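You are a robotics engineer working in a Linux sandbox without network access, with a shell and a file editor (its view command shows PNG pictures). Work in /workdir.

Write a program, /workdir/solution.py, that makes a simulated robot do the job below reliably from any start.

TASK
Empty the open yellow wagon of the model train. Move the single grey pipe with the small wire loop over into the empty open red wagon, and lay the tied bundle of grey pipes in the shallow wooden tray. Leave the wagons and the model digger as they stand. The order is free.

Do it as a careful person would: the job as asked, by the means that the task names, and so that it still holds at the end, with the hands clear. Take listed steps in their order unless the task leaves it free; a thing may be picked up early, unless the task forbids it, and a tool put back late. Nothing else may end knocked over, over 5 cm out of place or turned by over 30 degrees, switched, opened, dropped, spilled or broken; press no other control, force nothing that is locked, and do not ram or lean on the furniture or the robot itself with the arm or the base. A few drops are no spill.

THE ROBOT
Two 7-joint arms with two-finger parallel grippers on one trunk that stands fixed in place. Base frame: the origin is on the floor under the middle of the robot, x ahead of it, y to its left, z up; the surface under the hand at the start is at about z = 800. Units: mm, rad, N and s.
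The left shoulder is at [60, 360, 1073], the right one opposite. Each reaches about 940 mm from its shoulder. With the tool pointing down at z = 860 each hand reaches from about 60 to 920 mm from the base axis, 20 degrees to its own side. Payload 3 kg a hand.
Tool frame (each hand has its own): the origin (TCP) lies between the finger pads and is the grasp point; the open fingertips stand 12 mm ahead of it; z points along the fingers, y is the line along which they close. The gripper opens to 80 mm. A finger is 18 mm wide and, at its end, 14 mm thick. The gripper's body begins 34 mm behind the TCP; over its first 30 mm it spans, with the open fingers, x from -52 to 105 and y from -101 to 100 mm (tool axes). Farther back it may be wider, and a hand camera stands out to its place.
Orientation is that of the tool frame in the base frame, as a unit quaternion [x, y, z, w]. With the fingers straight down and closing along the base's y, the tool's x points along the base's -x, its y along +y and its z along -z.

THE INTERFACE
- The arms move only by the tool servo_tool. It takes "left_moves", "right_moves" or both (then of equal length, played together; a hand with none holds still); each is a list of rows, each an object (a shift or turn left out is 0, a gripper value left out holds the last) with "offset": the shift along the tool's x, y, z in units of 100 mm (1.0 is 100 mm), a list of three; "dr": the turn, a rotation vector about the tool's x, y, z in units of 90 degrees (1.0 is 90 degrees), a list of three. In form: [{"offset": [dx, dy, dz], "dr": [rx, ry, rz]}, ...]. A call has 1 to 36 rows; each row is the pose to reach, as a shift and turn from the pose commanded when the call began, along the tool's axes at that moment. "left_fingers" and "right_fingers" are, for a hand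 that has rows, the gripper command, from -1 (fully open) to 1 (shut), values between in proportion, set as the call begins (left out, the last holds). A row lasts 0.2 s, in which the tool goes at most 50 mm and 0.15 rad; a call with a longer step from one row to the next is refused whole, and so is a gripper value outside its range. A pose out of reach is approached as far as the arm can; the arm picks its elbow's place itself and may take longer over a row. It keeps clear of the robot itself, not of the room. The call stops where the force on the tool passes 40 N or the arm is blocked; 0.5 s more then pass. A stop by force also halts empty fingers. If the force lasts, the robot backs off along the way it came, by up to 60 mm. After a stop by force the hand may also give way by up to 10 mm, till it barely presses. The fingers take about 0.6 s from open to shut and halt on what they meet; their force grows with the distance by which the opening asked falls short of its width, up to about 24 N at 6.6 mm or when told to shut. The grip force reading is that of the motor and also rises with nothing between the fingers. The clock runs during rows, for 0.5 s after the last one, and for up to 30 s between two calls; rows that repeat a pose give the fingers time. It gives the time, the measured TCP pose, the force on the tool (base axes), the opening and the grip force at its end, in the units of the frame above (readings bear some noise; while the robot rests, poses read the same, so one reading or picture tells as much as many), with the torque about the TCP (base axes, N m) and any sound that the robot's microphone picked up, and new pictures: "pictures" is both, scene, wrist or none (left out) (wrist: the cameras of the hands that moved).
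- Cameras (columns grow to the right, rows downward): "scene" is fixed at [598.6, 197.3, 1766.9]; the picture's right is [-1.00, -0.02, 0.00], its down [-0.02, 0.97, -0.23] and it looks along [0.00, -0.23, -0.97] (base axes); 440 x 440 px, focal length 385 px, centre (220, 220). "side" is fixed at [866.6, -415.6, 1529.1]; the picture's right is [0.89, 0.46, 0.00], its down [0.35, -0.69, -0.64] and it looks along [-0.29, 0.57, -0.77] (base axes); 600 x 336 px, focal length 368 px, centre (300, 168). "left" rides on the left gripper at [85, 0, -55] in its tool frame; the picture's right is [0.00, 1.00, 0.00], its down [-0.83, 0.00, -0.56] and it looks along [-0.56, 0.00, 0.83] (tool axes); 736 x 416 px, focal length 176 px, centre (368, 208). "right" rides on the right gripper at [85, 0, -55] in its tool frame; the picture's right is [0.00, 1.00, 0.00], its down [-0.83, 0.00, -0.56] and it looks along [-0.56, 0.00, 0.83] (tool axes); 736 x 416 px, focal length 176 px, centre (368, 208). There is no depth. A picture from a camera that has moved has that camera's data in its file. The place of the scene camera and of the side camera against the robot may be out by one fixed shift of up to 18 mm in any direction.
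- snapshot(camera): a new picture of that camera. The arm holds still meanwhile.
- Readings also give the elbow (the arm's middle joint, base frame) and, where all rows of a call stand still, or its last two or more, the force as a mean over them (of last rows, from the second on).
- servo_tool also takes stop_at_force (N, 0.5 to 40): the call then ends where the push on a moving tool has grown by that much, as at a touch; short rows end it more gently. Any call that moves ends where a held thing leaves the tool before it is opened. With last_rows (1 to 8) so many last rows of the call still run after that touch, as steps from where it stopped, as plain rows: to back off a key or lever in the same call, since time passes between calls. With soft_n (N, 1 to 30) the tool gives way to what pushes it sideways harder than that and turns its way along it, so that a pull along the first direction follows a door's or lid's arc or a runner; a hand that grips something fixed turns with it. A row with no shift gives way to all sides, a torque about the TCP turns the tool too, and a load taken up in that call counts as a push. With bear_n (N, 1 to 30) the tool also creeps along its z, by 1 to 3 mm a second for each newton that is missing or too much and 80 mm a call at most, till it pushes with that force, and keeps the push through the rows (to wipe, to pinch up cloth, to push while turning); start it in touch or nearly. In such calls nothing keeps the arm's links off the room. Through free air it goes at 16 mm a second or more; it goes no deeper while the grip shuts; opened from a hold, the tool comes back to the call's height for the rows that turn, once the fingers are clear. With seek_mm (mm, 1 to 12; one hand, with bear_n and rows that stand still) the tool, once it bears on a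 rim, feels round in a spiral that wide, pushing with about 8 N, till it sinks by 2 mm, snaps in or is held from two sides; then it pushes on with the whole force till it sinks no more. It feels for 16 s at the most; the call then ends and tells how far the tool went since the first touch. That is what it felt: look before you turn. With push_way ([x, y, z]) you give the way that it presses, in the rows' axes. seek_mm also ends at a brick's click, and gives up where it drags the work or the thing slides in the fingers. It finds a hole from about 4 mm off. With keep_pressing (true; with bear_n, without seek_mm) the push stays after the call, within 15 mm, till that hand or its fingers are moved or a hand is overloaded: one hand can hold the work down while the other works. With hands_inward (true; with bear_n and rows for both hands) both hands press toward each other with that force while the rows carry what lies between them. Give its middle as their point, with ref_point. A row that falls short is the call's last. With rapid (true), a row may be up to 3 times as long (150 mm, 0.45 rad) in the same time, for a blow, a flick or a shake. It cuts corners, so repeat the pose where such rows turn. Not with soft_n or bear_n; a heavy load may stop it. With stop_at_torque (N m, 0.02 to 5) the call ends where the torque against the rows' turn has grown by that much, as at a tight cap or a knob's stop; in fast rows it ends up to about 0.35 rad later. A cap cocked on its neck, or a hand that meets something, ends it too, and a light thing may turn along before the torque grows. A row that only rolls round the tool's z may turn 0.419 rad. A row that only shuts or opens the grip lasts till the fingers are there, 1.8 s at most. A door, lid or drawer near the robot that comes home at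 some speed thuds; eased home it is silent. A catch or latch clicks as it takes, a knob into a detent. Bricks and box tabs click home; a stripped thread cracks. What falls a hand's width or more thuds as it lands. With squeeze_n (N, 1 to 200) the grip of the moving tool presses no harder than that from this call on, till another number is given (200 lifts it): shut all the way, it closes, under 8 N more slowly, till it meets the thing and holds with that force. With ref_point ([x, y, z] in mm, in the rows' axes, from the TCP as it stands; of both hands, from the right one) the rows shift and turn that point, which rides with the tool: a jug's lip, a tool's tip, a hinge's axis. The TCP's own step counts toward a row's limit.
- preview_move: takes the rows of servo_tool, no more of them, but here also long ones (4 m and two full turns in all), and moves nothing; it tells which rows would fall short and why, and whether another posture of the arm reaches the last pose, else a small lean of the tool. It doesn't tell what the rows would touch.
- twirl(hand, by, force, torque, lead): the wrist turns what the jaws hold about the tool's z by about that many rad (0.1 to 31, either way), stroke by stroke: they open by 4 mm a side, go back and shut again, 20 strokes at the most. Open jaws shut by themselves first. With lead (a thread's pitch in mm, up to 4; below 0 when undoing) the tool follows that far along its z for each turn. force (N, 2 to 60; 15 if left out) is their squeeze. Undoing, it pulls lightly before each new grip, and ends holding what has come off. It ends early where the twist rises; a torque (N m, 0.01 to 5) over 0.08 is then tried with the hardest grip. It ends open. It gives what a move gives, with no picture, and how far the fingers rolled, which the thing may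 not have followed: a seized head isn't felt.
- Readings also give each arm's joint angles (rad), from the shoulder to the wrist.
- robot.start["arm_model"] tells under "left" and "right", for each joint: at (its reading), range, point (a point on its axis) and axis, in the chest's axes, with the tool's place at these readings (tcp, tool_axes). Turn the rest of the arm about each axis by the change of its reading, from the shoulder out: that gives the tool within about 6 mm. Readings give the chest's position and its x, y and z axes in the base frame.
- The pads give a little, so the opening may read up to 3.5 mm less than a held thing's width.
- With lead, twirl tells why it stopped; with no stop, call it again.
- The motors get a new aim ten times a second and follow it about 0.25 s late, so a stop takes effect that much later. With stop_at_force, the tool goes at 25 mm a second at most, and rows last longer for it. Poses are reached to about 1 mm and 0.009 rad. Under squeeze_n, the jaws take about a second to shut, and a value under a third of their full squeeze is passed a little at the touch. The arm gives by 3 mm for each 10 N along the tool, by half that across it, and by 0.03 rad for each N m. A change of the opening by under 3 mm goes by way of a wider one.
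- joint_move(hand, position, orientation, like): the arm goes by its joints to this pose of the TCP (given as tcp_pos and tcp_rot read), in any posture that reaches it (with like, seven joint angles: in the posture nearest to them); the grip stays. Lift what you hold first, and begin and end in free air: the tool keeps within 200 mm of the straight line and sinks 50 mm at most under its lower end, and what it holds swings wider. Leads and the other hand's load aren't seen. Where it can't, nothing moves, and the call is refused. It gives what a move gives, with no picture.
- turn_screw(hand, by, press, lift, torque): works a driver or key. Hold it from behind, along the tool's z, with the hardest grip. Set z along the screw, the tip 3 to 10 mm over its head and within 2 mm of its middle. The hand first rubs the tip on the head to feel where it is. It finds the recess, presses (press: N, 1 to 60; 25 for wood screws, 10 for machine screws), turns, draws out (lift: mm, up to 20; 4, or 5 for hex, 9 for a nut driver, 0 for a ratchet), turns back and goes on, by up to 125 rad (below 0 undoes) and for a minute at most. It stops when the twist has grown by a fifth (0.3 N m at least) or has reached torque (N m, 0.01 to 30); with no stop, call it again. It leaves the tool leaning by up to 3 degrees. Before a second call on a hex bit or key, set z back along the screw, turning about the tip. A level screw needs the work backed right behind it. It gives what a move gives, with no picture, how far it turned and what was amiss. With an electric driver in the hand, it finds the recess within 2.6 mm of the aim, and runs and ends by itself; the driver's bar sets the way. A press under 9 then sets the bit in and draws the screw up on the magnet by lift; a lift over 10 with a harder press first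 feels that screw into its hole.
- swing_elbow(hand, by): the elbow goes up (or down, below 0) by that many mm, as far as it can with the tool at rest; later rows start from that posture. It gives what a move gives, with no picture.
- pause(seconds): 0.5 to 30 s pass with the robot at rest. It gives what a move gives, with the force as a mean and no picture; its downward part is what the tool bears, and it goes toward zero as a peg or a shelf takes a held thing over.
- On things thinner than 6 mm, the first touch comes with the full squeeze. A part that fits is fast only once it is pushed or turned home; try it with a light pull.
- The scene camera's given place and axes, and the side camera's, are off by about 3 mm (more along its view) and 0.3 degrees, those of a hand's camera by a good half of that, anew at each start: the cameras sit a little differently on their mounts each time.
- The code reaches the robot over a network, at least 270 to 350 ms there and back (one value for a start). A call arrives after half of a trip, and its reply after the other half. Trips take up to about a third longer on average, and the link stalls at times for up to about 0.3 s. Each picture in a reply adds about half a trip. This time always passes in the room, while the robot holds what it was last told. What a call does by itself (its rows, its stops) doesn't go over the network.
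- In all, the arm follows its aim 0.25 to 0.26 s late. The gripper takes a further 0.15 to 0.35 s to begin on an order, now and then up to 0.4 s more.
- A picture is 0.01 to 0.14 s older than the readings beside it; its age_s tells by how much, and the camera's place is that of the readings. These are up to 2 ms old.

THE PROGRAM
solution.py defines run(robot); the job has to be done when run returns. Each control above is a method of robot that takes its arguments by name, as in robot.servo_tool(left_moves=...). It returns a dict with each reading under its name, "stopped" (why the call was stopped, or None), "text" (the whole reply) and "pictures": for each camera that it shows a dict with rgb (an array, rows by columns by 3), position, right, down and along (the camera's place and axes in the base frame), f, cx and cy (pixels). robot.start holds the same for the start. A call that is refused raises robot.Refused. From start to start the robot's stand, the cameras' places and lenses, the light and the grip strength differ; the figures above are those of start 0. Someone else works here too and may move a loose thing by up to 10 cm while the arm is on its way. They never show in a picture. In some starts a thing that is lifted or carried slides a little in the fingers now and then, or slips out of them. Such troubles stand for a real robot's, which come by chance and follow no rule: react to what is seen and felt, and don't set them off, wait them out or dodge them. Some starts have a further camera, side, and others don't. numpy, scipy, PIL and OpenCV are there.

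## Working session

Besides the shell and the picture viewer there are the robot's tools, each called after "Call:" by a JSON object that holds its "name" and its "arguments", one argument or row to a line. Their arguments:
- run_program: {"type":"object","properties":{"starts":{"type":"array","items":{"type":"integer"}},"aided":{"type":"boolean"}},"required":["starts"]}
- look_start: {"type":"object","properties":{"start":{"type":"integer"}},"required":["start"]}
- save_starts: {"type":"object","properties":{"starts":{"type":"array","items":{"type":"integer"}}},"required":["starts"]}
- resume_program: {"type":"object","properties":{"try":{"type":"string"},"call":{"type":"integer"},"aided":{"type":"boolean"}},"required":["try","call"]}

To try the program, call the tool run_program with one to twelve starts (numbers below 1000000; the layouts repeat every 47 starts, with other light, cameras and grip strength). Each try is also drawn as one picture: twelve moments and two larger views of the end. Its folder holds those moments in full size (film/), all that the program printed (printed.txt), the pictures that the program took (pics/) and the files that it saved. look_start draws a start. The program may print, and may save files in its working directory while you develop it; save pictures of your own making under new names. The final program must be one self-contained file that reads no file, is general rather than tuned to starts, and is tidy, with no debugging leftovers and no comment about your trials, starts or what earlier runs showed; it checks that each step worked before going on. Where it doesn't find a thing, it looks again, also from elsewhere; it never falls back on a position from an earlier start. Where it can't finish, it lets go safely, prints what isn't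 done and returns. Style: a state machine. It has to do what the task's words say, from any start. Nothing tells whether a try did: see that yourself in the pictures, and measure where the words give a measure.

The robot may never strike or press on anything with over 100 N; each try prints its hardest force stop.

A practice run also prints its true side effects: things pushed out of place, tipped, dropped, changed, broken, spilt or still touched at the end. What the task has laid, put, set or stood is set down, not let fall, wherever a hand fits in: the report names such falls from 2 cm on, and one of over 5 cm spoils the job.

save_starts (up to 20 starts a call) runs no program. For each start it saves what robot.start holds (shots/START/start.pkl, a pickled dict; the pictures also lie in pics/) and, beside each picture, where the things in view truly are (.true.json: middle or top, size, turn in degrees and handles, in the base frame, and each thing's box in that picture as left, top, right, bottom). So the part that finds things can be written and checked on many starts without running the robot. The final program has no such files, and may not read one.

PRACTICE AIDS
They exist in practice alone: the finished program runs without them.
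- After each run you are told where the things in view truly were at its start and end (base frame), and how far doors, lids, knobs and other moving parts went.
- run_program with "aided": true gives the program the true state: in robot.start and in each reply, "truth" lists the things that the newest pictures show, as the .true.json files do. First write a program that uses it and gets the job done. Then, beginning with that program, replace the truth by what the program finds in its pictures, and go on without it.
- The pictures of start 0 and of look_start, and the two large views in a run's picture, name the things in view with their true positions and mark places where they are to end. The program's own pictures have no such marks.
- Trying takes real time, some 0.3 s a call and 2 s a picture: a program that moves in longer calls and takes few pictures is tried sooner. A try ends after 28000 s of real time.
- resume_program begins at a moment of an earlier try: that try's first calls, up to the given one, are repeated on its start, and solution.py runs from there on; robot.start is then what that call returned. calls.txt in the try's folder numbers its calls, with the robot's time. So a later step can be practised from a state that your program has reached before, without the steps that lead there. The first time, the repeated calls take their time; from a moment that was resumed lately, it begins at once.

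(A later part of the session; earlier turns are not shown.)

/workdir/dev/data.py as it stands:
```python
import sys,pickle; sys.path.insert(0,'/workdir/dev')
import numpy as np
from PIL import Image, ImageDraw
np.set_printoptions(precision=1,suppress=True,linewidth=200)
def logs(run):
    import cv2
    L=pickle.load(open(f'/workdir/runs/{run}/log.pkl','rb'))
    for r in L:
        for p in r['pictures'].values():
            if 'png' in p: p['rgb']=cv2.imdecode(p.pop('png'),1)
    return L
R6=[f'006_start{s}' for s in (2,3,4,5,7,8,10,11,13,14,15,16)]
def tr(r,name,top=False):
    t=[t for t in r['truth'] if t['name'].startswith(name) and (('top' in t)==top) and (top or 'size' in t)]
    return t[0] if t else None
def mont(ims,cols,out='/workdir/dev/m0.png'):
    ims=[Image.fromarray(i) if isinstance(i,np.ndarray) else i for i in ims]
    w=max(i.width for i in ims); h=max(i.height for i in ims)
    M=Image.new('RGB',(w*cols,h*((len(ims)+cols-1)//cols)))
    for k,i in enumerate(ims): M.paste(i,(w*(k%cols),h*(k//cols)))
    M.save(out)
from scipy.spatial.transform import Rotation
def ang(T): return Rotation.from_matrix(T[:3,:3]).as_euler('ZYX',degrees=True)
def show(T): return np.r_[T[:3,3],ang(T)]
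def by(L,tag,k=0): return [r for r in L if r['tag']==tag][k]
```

```bash
cd /workdir/dev; cat mk.sh; wc -l p1.py p2.py; cat p2.py
```

```text
#!/bin/bash
cd /workdir/dev; cat p1.py p2.py > sol.py
if [ "$1" = final ]; then cp sol.py ../solution.py; else cat sol.py wrap.py $1 > ../solution.py; fi
  401 p1.py
  627 p2.py
 1028 total


# ---------------------------------------------------------------- planning

# The hand as boxes (low corner, high corner) in the tool frame, mirrored in y.
FINGER = np.array([[(-9, 0, -5), (9, 14, 12)], [(-10, 5, -20), (11, 21, -5)], [(-10, 10, -34), (11, 27, -20)]], float)
BODY = np.array([[(-32, -101, -103), (32, 101, -34)], [(-52, -16, -85), (-32, 16, -42)],
                 [(32, -65, -95), (105, 65, -34)], [(-52, -90, -400), (52, 90, -103)]], float)
CORNERS = np.concatenate([grid(*part.T) for part in BODY])
SHOULDER, REACH = np.array([60.0, 360.0, 1073.0]), 790.0
TOO_TIGHT = 0.7
TOO_AWKWARD = 6.0
HOVER = 45.0
HEADROOM = 22.0

# along: where on the load; hold: the tool in the load's axes; way: the tool's poses from hovering to gripping;
# spot: where the load is to lie, in the axes of its goal; cost: how awkward and tight all this is.
Grasp = namedtuple("Grasp", "along hold way spot cost")


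class Trouble(Exception):
    """A step cannot be made or did not go as planned."""


def gap(parts, points):
    """The least distance from some points to parts of the hand; below 0 inside."""
    points = np.c_[points[:, 0], np.abs(points[:, 1]), points[:, 2]]
    beyond = np.maximum(parts[:, None, 0] - points, points - parts[:, None, 1])
    return (norm(np.maximum(beyond, 0), axis=-1) + np.minimum(beyond.max(-1), 0)).min(initial=99)


def tightness(tool, opening, obstacles):
    """0 where the hand keeps its distance from all obstacles (points, for fingers, for body), 1 where it touches."""
    fingers, worst = FINGER + [0, opening / 2, 0], 0.0
    for points, finger_gap, body_gap in obstacles:
        near = apply(inv(tool), points[norm(points[:, :2] - tool[:2, 3], axis=1) < 200])
        worst = max(worst, 1 - gap(fingers, near) / finger_gap, 1 - gap(BODY, near) / body_gap)
    return worst


def tip_depth(lean):
    """How far under the TCP the lowest edge of the fingertips is."""
    return 12 * np.cos(np.radians(lean)) + 9 * np.sin(np.radians(lean))


class Scene:
    """What is known of the table: the poses of boxes and loads, and points on everything else."""

    def __init__(self):
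        self.poses, self.cloud = {}, np.empty((0, 3))
        self.height_error = {}

    def away(self):
        """The level direction across the track, away from the robot."""
        red, yellow = self.poses[RED][:3, 3], self.poses[YELLOW][:3, 3]
        across = unit(np.cross((0, 0, 1), yellow - red))
        return across * np.sign(across @ red)

    def past_track(self, points):
        return (points - self.poses[RED][:3, 3]) @ self.away()

    def set_cloud(self, points):
        """Keep what is not cargo. Only near sides are seen, so what hangs in the air goes on behind and above."""
        points = points[self.past_track(points) > -60]
        for wagon in (YELLOW, RED):
            local = apply(inv(self.poses[wagon]), points)
            points = points[(np.abs(local[:, :2]) > wagon.size / 2 + 18).any(1) | (local[:, 2] > 60)]
        hanging, away = points[points[:, 2] > TABLE + 140], self.away()
        points = np.concatenate([points] + [hanging + away * far + (0, 0, up)
                                            for far in range(0, 90, 14) for up in range(-14, 90, 14)])
        self.cloud = points[np.unique((points / 8).round(), axis=0, return_index=True)[1]]

    def allows(self, tool):
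        """The hand stays within its reach and does not go behind the train."""
        return norm(apply(tool, (0, 0, -200)) - SHOULDER) < REACH and self.past_track(tool[:3, 3]) < 50

    def could_lie(self, load, pose):
        """A load is not under a wagon's bed or behind the train, and the single pipe is not one of the bundle's."""
        skin = apply(pose, load.skins.reshape(-1, 3))
        for wagon in (YELLOW, RED):
            local = apply(inv(self.poses[wagon]), skin)
            if ((np.abs(local[:, :2]) < wagon.inside - 6).all(1) & (local[:, 2] < -12)).any():
                return False
        if load is PIPE and (np.abs(apply(inv(self.poses[BUNDLE]), pose[:3, 3])[:2]) < (110, 28)).all():
            return False
        return self.past_track(pose[:3, 3]) < 50 and skin[:, 2].min() > TABLE - 15

    def walls(self):
        return np.concatenate([apply(self.poses[box], box.walls) for box in BOXES])

    def skin(self, load):
        return apply(self.poses[load], load.skins.reshape(-1, 3))

    def lies_in(self, load, box, pose):
        """Whether a load at this pose lies on the box's bed and not on a rim."""
        local = inv(self.poses[box]) @ pose
        spare = (box.inside - np.abs(apply(local, load.skins.reshape(-1, 3))[:, :2])).min()
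        _, pitch, roll = angles(local) - angles(load.rest)
        flat = (np.abs([pitch, roll]) < ((4, 25) if spare > 5 else (2, 9))).all()
        return spare > -5 and flat and abs(local[2, 3] - load.rest[2, 3]) < 9

    def lies_low(self, load):
        """Whether all of a load is lower than the wagons' rims."""
        return self.skin(load)[:, 2].max() < TABLE + YELLOW.bed + YELLOW.rim

    def set_load(self, load, pose):
        """Note a measured load. In a box its height is known, which also tells the camera's error in height."""
        self.poses[load] = shifted(pose, (0, 0, -self.height_error.get(load, 0)))
        for box in BOXES:
            if self.lies_in(load, box, self.poses[load]):
                self.poses[load] = frame((*pose[:2, 3], TABLE + box.bed), angles(pose)[0]) @ load.rest
                self.height_error.setdefault(load, pose[2, 3] - self.poses[load][2, 3])

    def free_air(self):
        """Obstacles for moves that are to touch nothing."""
        low = [self.walls()] + [self.skin(load) for load in (PIPE, BUNDLE) if load in self.poses]
        return [(self.cloud, 28, 28), (np.concatenate(low), 20, 20)]

    def round_about(self, load):
        """Obstacles for a hand that works on a load."""
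        others = [(self.skin(other), 1.5, 8) for other in (PIPE, BUNDLE) if other in self.poses and other is not load]
        return [(self.cloud, 14, 14), (self.walls(), 6, 12)] + others

    def close_by(self, load, pose):
        """The same, with all that lies under the load's top pipe at this pose."""
        lowest = apply(pose, load.skins.reshape(-1, 3))[:, 2].min()
        ground = apply(level(pose), grid(np.arange(-110, 190, 8), np.arange(-104, 105, 8), [lowest - pose[2, 3]]))
        under = apply(pose, load.skins[1:].reshape(-1, 3))
        return self.round_about(load) + [(ground, 1.5, 8), (under, 1.5, 8)]


def plan_looks(scene, pose):
    """Two poses of the open hand from which to see a place. If there is no room above it, one gives way
    toward its end and the other toward its side."""
    pose, obstacles, looks = level(toward_camera(pose)), scene.free_air(), []
    far = 38 * np.sign(pose[:3, 1] @ scene.away() or 1)
    shifts = grid(np.arange(0, 211, 15), np.arange(-180, 181, 15), [0])
    for aside, weights in ((far, (1, 2, 0)), (-far, (2, 1, 0))):
        for shift in shifts[norm(shifts * weights, axis=1).argsort()]:
            tool = pose @ hand_down(shift + (0, aside, 135), 0)
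            apart = all(norm(tool[:3, 3] - other[:3, 3]) > 60 for other in looks)
            if apart and scene.allows(tool) and tightness(tool, 80, obstacles) == 0:
                looks.append(tool)
                break
        else:
            raise Trouble("there is no room to look")
    return looks


def plan_route(scene, start, end, opening):
    """Waypoints for the empty hand: straight if there is room, else round by the side or from above."""
    shifts = [(0, 0, 60), (-100, 0, 0), (-200, 0, 40), start[:3, 0] * 90 + (0, 0, 50), end[:3, 0] * 90 + (0, 0, 50)]
    routes = [[end]] + [[shifted(pose, by) for pose in corners] + [end]
                        for by in shifts for corners in ([start], [end], [start, end])]
    obstacles = scene.free_air()
    limit = max(0.5, tightness(start, opening, obstacles), tightness(end, opening, obstacles)) + 0.15
    least, best = np.inf, None
    for route in routes:
        poses = [pose for leg in zip([start] + route, route) for pose in between(*leg, 15)]
        if len(poses) < least and all(scene.allows(pose) for pose in route):
            tight = np.array([tightness(pose, opening, obstacles) for pose in poses])
            if tight.max() < limit and len(poses) + 60 * tight @ tight < least:
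                least, best = len(poses) + 60 * tight @ tight, route
    if best is None:
        raise Trouble("there is no clear way for the hand")
    return best


def plan_grasp(scene, load, goal, avoid):
    """The plainest grip on the top pipe that leaves the hand room both where the load lies and at its goal.

    A pipe that lies too near a wall for a finger is first pushed off it, with the fingertips just over the rim.
    """
    pose, bed = toward_camera(scene.poses[load]), toward_camera(scene.poses[goal])
    here = scene.close_by(load, pose)
    rest = frame((0, 0, load.rest[2, 3]))
    there = scene.close_by(load, bed @ rest)
    spots = [frame((along, aside, 0)) @ rest for along in (0, 6, 11) for aside in (0, -8, 8)]

    def holds():
        for along, lean, roll, depth in itertools.product((0, 20, -20, 40, -40, 60, 70, 78, 84), (0, 7, 14),
                                                          (0, -6, 6, -12, 12, -18, 18), (6, 7.5)):
            awkward = abs(along) / (40 if load.round else 15) + 2 * (along > 80)
            awkward += lean / 40 + abs(roll) / 2 + 2 * (depth - 6)
            awkward += 2 * sum(abs(along - other) < 15 for other in avoid)
            yield awkward, along, lean, depth, frame(roll=roll) @ hand_down((along, 0, depth), 0, lean)

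    def laying(hold, spot):
        tight = max(tightness(shifted(bed @ spot @ hold, (0, 0, rise)), load.opening, there) for rise in (0, 30))
        return tight, norm(spot[:2, 3]) / 40

    def taking(hold, rise, push):
        grip = pose @ frame((0, push, 0)) @ hold
        way = [pose @ frame((0, 0, height)) @ hold for height in (HOVER, rise + 8)]
        if push:
            play = np.sign(push) * (load.opening / 2 - RADIUS - 1)
            way += [pose @ frame((0, aside, rise)) @ hold for aside in (0, push + play)]
        checked = [(shifted(tool, (0, 0, 4.5)), load.opening) for tool in way] + [(grip, load.opening), (grip, 0)]
        return max(tightness(tool, opening, here) for tool, opening in checked), abs(push) / 20, way + [grip]

    def cost(option):
        return np.inf if option[0] > TOO_TIGHT else 20 * option[0] ** 2 + option[1]

    least, best = np.inf, None
    for awkward, along, lean, depth, hold in sorted(holds(), key=lambda option: option[0]):
        if awkward >= least:
            break
        lay = min((laying(hold, spot) + (spot,) for spot in spots), key=cost)
        if awkward + cost(lay) >= least:
            continue
        rise = YELLOW.rim + 1.6 + tip_depth(lean) - RADIUS - depth
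        take = min((taking(hold, rise, push) for push in (range(-28, 29, 4) if load.round else [0])), key=cost)
        if awkward + cost(lay) + cost(take) < least:
            least = awkward + cost(lay) + cost(take)
            best = Grasp(along, hold, take[2], lay[2], least)
    return best


def plan_pull(scene, load):
    """For a load on the table beside the train: the pose in which the shut fingertips hook as far behind
    its top pipe as there is room, and the stroke that draws it away. None if that cannot be done."""
    pose = scene.poses[load]
    out = unit(np.cross((0, 0, 1), pose[:3, 0]))
    out *= -np.sign(out @ scene.away())
    stroke = 45 * out
    beside = scene.past_track(pose[:3, 3]) < -50 and out @ scene.away() < -0.7 and scene.lies_low(load)
    in_tray = np.abs(apply(inv(scene.poses[TRAY]), scene.skin(load) + stroke)[:, :2]) < TRAY.size / 2 + 5
    if not beside or in_tray.all(1).any():
        return None
    obstacles, shifts = scene.round_about(load), [stroke, *grid([0], [0], range(0, 40, 8))]
    for behind, along in itertools.product(range(12, -9, -4), (0, -30, 30)):
        edge = apply(pose, (along, 0, 0)) - behind * out + (0, 0, 3)
        hook = hand_down(edge, bearing(out), 15) @ frame((-9, 0, -12))
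        if all(tightness(shifted(hook, by), 0, obstacles) < 0.5 for by in shifts):
            return hook, stroke
    return None


def plan_carry(scene, load, start, spot, grasp):
    """The load's poses from where it is to above its spot, each with the height of what lies under it.

    It stays low, so that it cannot fall far, and comes in from the camera's side. A load that is held
    off its middle rides with its far end raised.
    """
    tilt = frame(pitch=4 * grasp.along / 70)
    ahead = np.clip(apply(inv(spot), start[:3, 3])[0], 0, 150)
    walls, routes = scene.walls(), []
    for aside in (0, -30, 30, -90, 90):
        corners = [start, level(start) @ tilt, spot @ frame((ahead, aside, 0)) @ tilt, spot]
        poses = [start] + [pose for leg in zip(corners, corners[1:]) for pose in between(*leg, 22)]
        below = [(np.abs(apply(inv(level(pose)), walls)[:, :2]) < load.size / 2 + 25).all(1) for pose in poses]
        grounds = [walls[near, 2].max(initial=TABLE + TRAY.bed + TRAY.rim) for near in below]
        route = [(pose, max(grounds[max(k - 1, 0):k + 2])) for k, pose in enumerate(poses)]
        tools = [carrying_pose(load, pose, ground, grasp.hold) for pose, ground in route]
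        tight = sum(tightness(tool, 20, [(scene.cloud, 14, 14)]) ** 2 for tool in tools)
        routes.append((abs(aside) / 30 + 20 * tight, route))
    return min(routes, key=lambda option: option[0])[1]


def carrying_pose(load, pose, ground, hold):
    """The tool's pose that keeps the load and the hand just clear over the ground."""
    lowest = np.r_[apply(pose, load.skins.reshape(-1, 3)), apply(pose @ hold, CORNERS)][:, 2].min()
    return shifted(pose @ hold, (0, 0, ground + HEADROOM - lowest))


# ---------------------------------------------------------------- the arm

class Arm:
    def __init__(self, robot):
        self.robot, self.reply, self.calibration = robot, robot.start, None

    @property
    def pose(self):
        return tool_pose(self.reply)

    @property
    def opening(self):
        return self.reply["left_opening"]

    @property
    def holding(self):
        return 14 < self.opening < 26 and self.reply["left_finger_force"] > 3

    @property
    def twisted(self):
        """Over many moves the first and the third joint can wind up against each other."""
        joints = self.reply["left_joint angles"]
        return abs(joints[0] - joints[2]) > 1

    def move(self, way, step=40.0, opening=None, wait=1, hand="left", **options):
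        """Go through some poses; False if the move was cut short."""
        poses = [pose for leg in zip([tool_pose(self.reply, hand)] + way, way) for pose in between(*leg, step)]
< truncated lines 300-322 >
... - pose)[:3, 3])], step=10, stop_at_force=3):
                return False
            if (np.abs(apply(inv(pose), self.pose[:3, 3])) < (3, 0.5, 0.7)).all():
                break
        return True

    def untwist(self):
        """Take the posture that is most like the one at the start, keeping the tool's pose."""
        self.reply = self.robot.joint_move(hand="left", position=self.reply["left_tcp_pos"],
                                           orientation=self.reply["left_tcp_rot"],
                                           like=self.robot.start["left_joint angles"])

    def look(self):
        self.move([self.pose], wait=0, pictures="wrist")
        view = View(self.reply, self.calibration)
        self.calibration = view.calibration
        return view


# ---------------------------------------------------------------- the job

HIGH = TABLE + 300
STATIONS = [(450, 150), (450, -50), (520, 350), (400, -200), (350, 300)]
MOST_TROUBLES = 10
MOST_GRASPS = 10
MOST_PULLS = 4
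MOST_ROLLINGS = 5


def station(number):
    """A pose in free air from which the hand's camera overlooks the table."""
    return hand_down((*STATIONS[number % len(STATIONS)], HIGH), 180)


class Job:
    """The state machine: each state is a method that returns the next one, or None at the end."""

    def __init__(self, robot):
        self.robot, self.arm, self.scene = robot, Arm(robot), Scene()
        self.goals = {BUNDLE: TRAY, PIPE: RED}
        self.open = list(self.goals)
        self.grasps = dict.fromkeys(self.goals, 0)
        self.troubles = self.surveys = self.pulls = self.rollings = 0
        self.load = self.goal = self.grasp = self.pull = self.hold = self.doubted = None
        self.guesses, self.avoid, self.route = [], [], []
        self.searches = self.looks = self.roll = 0

    def run(self):
        state = self.park
        while state:
            try:
                state = state()
            except (Trouble, self.robot.Refused) as trouble:
                print(f"Trouble: {trouble}.")
                self.troubles += 1
                state = self.recover if self.troubles <= MOST_TROUBLES + 2 else None
        for load in self.open:
            print(f"Not done: the {load.name} is not known to lie in the {self.goals[load].name}.")

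    def give_up(self, reason):
        """Leave the present load as it is and go on with the other."""
        print(f"Not done: the {self.load.name}; {reason}.")
        self.open.remove(self.load)
        del self.goals[self.load]
        return self.choose

    def travel(self, end, opening=80):
        self.arm.go(plan_route(self.scene, self.arm.pose, end, max(opening, self.arm.opening)), opening=opening)

    def look_from_station(self, number):
        if len(self.scene.cloud):
            self.travel(station(number))
        else:
            raised = shifted(self.arm.pose, (0, 0, max(HIGH - self.arm.pose[2, 3], 0)))
            self.arm.go([raised, station(number)], opening=80)
        return self.arm.look()

    def inspect(self, pose):
        """Two close views of a place; the boxes there are measured anew."""
        if self.arm.twisted:
            self.travel(station(0))
            self.arm.untwist()
        views = []
        for tool in sorted(plan_looks(self.scene, pose), key=lambda tool: norm(tool[:3, 3] - self.arm.pose[:3, 3])):
            self.travel(tool)
            views.append(self.arm.look())
        for box in BOXES:
            if norm(self.scene.poses[box][:2, 3] - pose[:2, 3]) < 200:
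                self.track(box, views)
        return views

    def track(self, box, views):
        """Fit a box again round its last place; True if it has moved. A single view has to show that clearly."""
        known = self.scene.poses[box]
        near = refine(box, views, known, (3, 2, 0, 0, 0, 0.7))
        far = find_box(box, views, known[:3, 3], 130, 2)[0]
        score, pose = far if far[0] > near[0] + 0.06 else near
        needed = 0.25 if len(views) > 1 else max(box.score(views[0], known[None])[0], 0.06) + 0.12
        if score > needed:
            self.scene.poses[box] = pose
        return norm(self.scene.poses[box][:2, 3] - known[:2, 3]) > 10

    def fits(self, views, centre, reach, count):
        """The possible fits of the present load, the best first."""
        fits = find_load(self.load, views, centre, reach, count)
        return [(score, pose) for score, pose in fits if self.scene.could_lie(self.load, pose)]

    def park(self):
        """Take the right hand out of the way."""
        aside = tool_pose(self.arm.reply, "right")[1, 3]
        self.arm.go([hand_down((400, y, HIGH), 180) for y in (aside, -480)], hand="right")
        return self.survey

    def survey(self):
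        """Find the wagons and the tray, from as many stations as it takes."""
        views = []
        for number in range(len(STATIONS)):
            views.append(self.look_from_station(number + self.surveys))
            for box in BOXES:
                score, pose = find_box(box, views[-1:], views[-1].tool[:3, 3] + (100, -50, 0), 480, 4)[0]
                if box not in self.scene.poses and score > box.seen:
                    self.scene.poses[box] = pose
            if all(box in self.scene.poses for box in BOXES):
                return self.scan
        print("Not found:", ", ".join(box.name for box in BOXES if box not in self.scene.poses))
        return None

    def scan(self):
        """Pass along the train and measure what stands round it and hangs over it."""
        red, yellow = self.scene.poses[RED][:3, 3], self.scene.poses[YELLOW][:3, 3]
        back = -self.scene.away()
        views = []
        for point in np.linspace(red, yellow, 7) + back * (190 + 15 * (self.surveys % 2)) + (0, 0, 208):
            self.travel(hand_down(point, bearing(back), 25))
            views.append(self.arm.look())
        self.surveys += 1
        self.scene.set_cloud(standing_things(views))
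        return self.choose

    def choose(self):
        """Take up the first load that is not known to be in place."""
        if not self.open:
            return self.withdraw
        self.load, self.goal = self.open[0], self.goals[self.open[0]]
        if not self.grasps[self.load]:
            self.inspect(self.scene.poses[self.goal])
        self.guesses = [self.scene.poses.get(self.load, self.scene.poses[YELLOW])]
        self.searches = self.looks = 0
        return self.locate

    def locate(self):
        """Measure the load from close by and decide what it needs."""
        if not self.guesses:
            return self.search
        load, scene, guess = self.load, self.scene, self.guesses.pop(0)
        views = self.inspect(guess)
        fits = self.fits(views, guess[:3, 3], 140, 2)
        if not fits or fits[0][0] < load.seen:
            return self.locate
        scene.set_load(load, fits[0][1])
        self.looks += 1
        off = inv(toward_camera(guess)) @ toward_camera(scene.poses[load])
        if self.looks < 3 and (norm(off[:2, 3]) > 45 or abs(angles(off)[0]) > 20):
            self.guesses.insert(0, scene.poses[load])
            return self.locate
        if not scene.lies_in(load, self.goal, scene.poses[load]):
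            if scene.lies_low(load) and PIPE in self.open and PIPE not in scene.poses:
                self.open.reverse()  # empty the wagon first: beside it the hand passes just over its rim
                return self.choose
            return self.approach
        self.roll = loop_lying(views, fits[0][1]) if load.round else 0
        if self.roll:
            return self.stand_loop_up if self.rollings < MOST_ROLLINGS else self.give_up("its loop lies on its side")
        self.open.remove(load)
        return self.choose

    def search(self):
        """Look for the load from afar and note the likeliest places."""
        if self.searches >= len(STATIONS):
            return self.give_up("it was not found")
        views = [self.look_from_station(self.searches + k) for k in (0, 1)]
        self.searches += 1
        centre = np.mean([self.scene.poses[box][:3, 3] for box in BOXES], axis=0)
        for _, pose in self.fits(views, centre, 420, 4):
            if len(self.guesses) < 2 and all(norm(pose[:2, 3] - other[:2, 3]) > 80 for other in self.guesses):
                self.guesses.append(pose)
        return self.locate

    def approach(self):
        """Hover over the load and see that it still lies as measured."""
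        if self.grasps[self.load] >= MOST_GRASPS:
            return self.give_up("too many attempts failed")
        self.grasps[self.load] += 1
        self.open += [load for load in self.goals if load not in self.open]
        self.grasp = plan_grasp(self.scene, self.load, self.goal, self.avoid)
        if (self.grasp is None or self.grasp.cost > TOO_AWKWARD) and self.pulls < MOST_PULLS:
            self.pull = plan_pull(self.scene, self.load)
            if self.pull:
                return self.pull_clear
        if self.grasp is None:
            return self.scan if self.surveys < 3 else self.give_up("the hand has no room to grip it")
        self.travel(self.grasp.way[0], self.load.opening)
        known, doubted = self.scene.poses[self.load], self.doubted
        measured_twice = doubted is not None and norm(known[:3, 3] - doubted[:3, 3]) < 4
        self.doubted = None if measured_twice or self.unmoved() else known
        return self.grip if self.doubted is None else self.choose

    def unmoved(self):
        known = self.scene.poses[self.load]
        score, pose = refine(self.load, [self.arm.look()], known, (6, 4, 0, 0, 0, 1.5))
        return score > 0.7 * self.load.seen and (np.abs(apply(inv(known), pose[:3, 3])[:2]) < (20, 3)).all()

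    def pull_clear(self):
        """Draw the load away from the train's side, to make room for the fingers."""
        self.pulls += 1
        hook, stroke = self.pull
        self.travel(shifted(hook, (0, 0, HOVER)), 0)
        if self.arm.ease(shifted(hook, (0, 0, 16))):
            self.arm.move([hook], step=1.5, stop_at_force=2)
            self.arm.move([shifted(self.arm.pose, stroke - (0, 0, 1))], step=4, stop_at_force=20)
        self.arm.go([self.arm.pose @ frame((0, 0, -HOVER))], step=12)
        return self.choose

    def grip(self):
        """Sink round the pipe, feeling for anything in the way, and shut the fingers."""
        arrived = all(self.arm.ease(pose) for pose in self.grasp.way[1:])
        if arrived or norm(self.arm.pose[:3, 3] - self.grasp.way[-1][:3, 3]) < 3:
            self.arm.move([self.arm.pose], opening=0, wait=4)
        if not self.arm.holding or self.arm.opening > 2 * RADIUS + 1.2:
            self.avoid.append(self.grasp.along)
            raise Trouble(f"the fingers did not get round the {self.load.name} alone")
        self.avoid, self.hold = [], self.grasp.hold
        self.plan_way()
        return self.carry

    def plan_way(self):
        spot = toward_camera(self.scene.poses[self.goal]) @ self.grasp.spot
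        self.route = plan_carry(self.scene, self.load, self.arm.pose @ inv(self.hold), spot, self.grasp)

    def carry(self):
        """Carry the load a short leg, then check that it is still held and how it hangs."""
        tools = [carrying_pose(self.load, pose, ground, self.hold) for pose, ground in self.route[:3]]
        lifting = tools[0][2, 3] - self.arm.pose[2, 3] > 20
        tools = tools[:1] if lifting else tools
        del self.route[:len(tools)]
        done = self.arm.move(tools, step=8 if lifting else 25)
        view = self.arm.look()
        self.scene.poses[self.load] = held = self.arm.pose @ inv(self.grasp.hold)
        if not self.arm.holding:
            raise Trouble(f"the {self.load.name} slipped out of the fingers")
        if not done:
            raise Trouble(f"the hand was stopped while it carried the {self.load.name}")
        if self.load.round:
            pivot = frame((self.grasp.along, 0, 0))
            self.hold = pivot @ frame(pitch=sag(view, held, self.grasp.along)) @ inv(pivot) @ self.grasp.hold
        if not self.route and self.track(self.goal, [view]):
            self.plan_way()
        return self.carry if self.route else self.lower

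    def lower(self):
        """Set the load down by touch."""
        down = toward_camera(self.scene.poses[self.goal]) @ self.grasp.spot @ self.grasp.hold
        if self.arm.move([shifted(down, (0, 0, 14))], step=10, stop_at_force=2.5):
            self.arm.move([shifted(down, (0, 0, -14))], step=2.5, stop_at_force=2.5)
        self.scene.poses[self.load] = self.arm.pose @ inv(self.grasp.hold)
        self.let_go()
        return self.choose

    def let_go(self):
        """Open the fingers and draw back. A slanted hand rises first, or its lower finger would open into the bed."""
        slant = abs(self.arm.pose[2, 1])
        self.arm.move([shifted(self.arm.pose, (0, 0, 15 * slant))], opening=PIPE.opening, wait=4)
        self.arm.move([self.arm.pose @ frame((0, 0, -55))], step=12)

    def stand_loop_up(self):
        """Roll the pipe a little under the shut fingertips; they bear on its leading side, or it would slide."""
        self.rollings += 1
        scene, pose = self.scene, toward_camera(self.scene.poses[PIPE])
        side = np.sign(self.roll * pose[:3, 1] @ scene.poses[PIPE][:3, 1])
        touch = pose @ frame(roll=-10 * side) @ hand_down((86, -3 * side, RADIUS + tip_depth(21)), 0, 21)
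        stroke = pose[:3, 1] * 15 * side
        end, above = shifted(touch, stroke), frame((0, 0, -20))
        tools, obstacles = (touch, touch @ above, end, end @ above), scene.close_by(PIPE, pose)
        cramped = any(tightness(tool, 0, obstacles) > TOO_TIGHT or not scene.allows(tool) for tool in tools)
        if cramped or not scene.lies_in(PIPE, RED, shifted(pose, stroke * 1.5)):
            return self.approach
        self.travel(touch @ above, 0)
        self.arm.ease(shifted(touch, (0, 0, 5)))
        if not self.arm.move([shifted(touch, (0, 0, -5))], step=1.5, stop_at_force=1.5):
            down = -self.arm.pose[2, :3]
            self.arm.move([shifted(self.arm.pose, stroke)], step=1, bear_n=2.5, push_way=down.tolist())
        self.arm.go([self.arm.pose @ above], step=10)
        return self.choose

    def recover(self):
        """Put down whatever is held, free the hand, and begin again with a fresh look."""
        if self.arm.holding:
            self.arm.move([shifted(self.arm.pose, (0, 0, TABLE - self.arm.pose[2, 3]))], step=5, stop_at_force=2.5)
            self.let_go()
        elif self.arm.pose[2, 3] < TABLE + 120:
            self.arm.move([self.arm.pose @ frame((0, 0, -35))], step=12)
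        if self.troubles >= MOST_TROUBLES:
            return self.withdraw
        return self.choose if self.surveys else self.park

    def withdraw(self):
        """End with the hand clear of everything."""
        if self.surveys:
            self.travel(station(0))


def run(robot):
    Job(robot).run()
```

```bash
cd /workdir/dev; sed -n 296,335p p2.py; cat wrap.py; cat t26.py; ls ../runs | tail -8; ls ../shots | head -50
```

```text
        for first in range(0, len(poses), 36):
            options[hand + "_moves"] = [
                {"offset": (move[:3, 3] / 100).tolist(),
                 "dr": (Rotation.from_matrix(move[:3, :3]).as_rotvec(degrees=True) / 90).tolist()}
                for move in inv(tool_pose(self.reply, hand)) @ poses[first:first + 36]]
            self.reply = self.robot.servo_tool(**options)
            if self.reply["stopped"]:
                return False
        return True

    def go(self, way, hand="left", **options):
        """The same, for moves that have to arrive."""
        done = self.move(way, hand=hand, **options)
        if not done or norm(tool_pose(self.reply, hand)[:3, 3] - way[-1][:3, 3]) > 12:
            raise Trouble(f"the {hand} hand did not get where it was sent")

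    def ease(self, pose):
        """Go to a pose exactly, feeling the way; False at a touch."""
        for part in (0, 0.4, 0.4):
            if not self.move([shifted(pose, part * (self.pose - pose)[:3, 3])], step=10, stop_at_force=3):
                return False
            if (np.abs(apply(inv(pose), self.pose[:3, 3])) < (3, 0.5, 0.7)).all():
                break
        return True

    def untwist(self):
        """Take the posture that is most like the one at the start, keeping the tool's pose."""
        self.reply = self.robot.joint_move(hand="left", position=self.reply["left_tcp_pos"],
                                           orientation=self.reply["left_tcp_rot"],
                                           like=self.robot.start["left_joint angles"])

    def look(self):
        self.move([self.pose], wait=0, pictures="wrist")
        view = View(self.reply, self.calibration)
        self.calibration = view.calibration
        return view


# ---------------------------------------------------------------- the job



# ================================================================ DEV WRAPPER
import builtins, pickle, time as _time, traceback
_out = open('out.txt', 'w')
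def log(*a): builtins.print(*a, file=_out, flush=True)
def print(*a): builtins.print(*a); log('PRINT', *a)
np.set_printoptions(precision=1, suppress=True, linewidth=200)
def _show(T): return np.r_[T[:3, 3], angles(T)]
LOG, STATE, K = [], ['-'], {}
class Spy:
    def __init__(s, robot): s.r = robot; s.start = robot.start; s.Refused = robot.Refused; s.n = 0
    def note(s, r, what):
        s.n += 1
        log(f"  {s.n} {what} t{r['time']} {_show(tool_pose(r))} o{r['left_opening']} g{r['left_finger_force']} F{r['left_ft_force']}", f"tw{r['left_joint angles'][0] - r['left_joint angles'][2]:.1f}", (r['stopped'] or '')[:110])
        for t in r.get('truth') or []:
            if 'size' in t and 'centre' in t:
                n = t['name']
                if n in K and (norm(np.array(K[n]['centre']) - t['centre']) > 1.5 or abs(K[n]['tilt'] - t['tilt']) > 1) or (n not in K and ('pipe' in n or n.endswith('wagon'))):
                    log('      TRUTH', n, t['centre'], t['yaw'], t['tilt'])
                K[n] = t
        return r
    def joint_move(s, **k):
        r = s.note(s.r.joint_move(**k), 'JOINT'); log('    joints', r['left_joint angles'], r['text'][:200].replace(chr(10), ' | ')); return r
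    def servo_tool(s, **k):
        r = s.note(s.r.servo_tool(**k), 'look' if 'pictures' in k else 'move' + ('G' if 'stop_at_force' in k else ''))
        if 'pictures' in k: r['tag'] = STATE[0]; r['n'] = s.n; LOG.append(r)
        return r
def _traced(name):
    f = getattr(Job, name)
    def g(self, *a):
        STATE[0] = name; log(name.upper(), self.load.name if self.load else ''); t = _time.process_time()
        r = f(self, *a)
        if name in ('survey', 'choose', 'locate', 'lower'): log('   KNOWN', *[f'{k.name[:3]}{_show(v)[[0,1,3] if k in BOXES else slice(6)]}' for k, v in self.scene.poses.items()])
        if name == 'approach' and self.grasp: log('   GRASP', _show(self.grasp.hold), 'spot', self.grasp.spot[:2, 3], 'way cost %.1f' % self.grasp.cost, *[w[:3, 3] for w in self.grasp.way])
        if name == 'scan': log('   CLOUD', len(self.scene.cloud)); np.save('cloud.npy', self.scene.cloud)
        return r
    setattr(Job, name, g)
for _n in 'park survey scan choose locate search approach pull_clear grip carry lower stand_loop_up recover withdraw'.split(): _traced(_n)
def _logged(name, fmt):
    f = globals()[name]
    def g(*a, **k):
        r = f(*a, **k); log('   ', name, fmt(r, a)); return r
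    globals()[name] = g
_logged('find_load', lambda r, a: f'{_show(r[0][1])} ' + ' '.join(f'{s:.2f}' for s, p in r))
_logged('find_box', lambda r, a: f'{a[0].colour} {_show(r[0][1])[[0, 1, 3]]} ' + ' '.join(f'{s:.2f}' for s, p in r))
_logged('plan_pull', lambda r, a: r and (_show(r[0]), r[1]))
_logged('sag', lambda r, a: r)
_logged('loop_lying', lambda r, a: f'loop_roll {r}')
def run(robot):
    try:
        job = Job(Spy(robot))
        if 'prelude' in globals(): prelude(job)
        job.run()
    except Exception:
        log(traceback.format_exc()); raise
    finally:
        import cv2 as _c
        for r in LOG:
            for p in r['pictures'].values(): p['png'] = _c.imencode('.png', p.pop('rgb'))[1]
        pickle.dump(LOG, open('log.pkl', 'wb'))
from data import *
L=logs(sys.argv[1])
for r in L: print(r['n'],r['tag'],np.round(r['left_tcp_pos']),r['left_joint angles'],np.round(r['left_elbow']))
022_start40
022_start41
022_start42
023_start45
023_start46
023_start47
023_start48
023_start49
0
1
10
11
12
13
14
15
16
17
18
19
2
20
21
22
23
24
25
26
27
28
29
3
30
31
32
33
34
35
4
5
6
7
8
9
```

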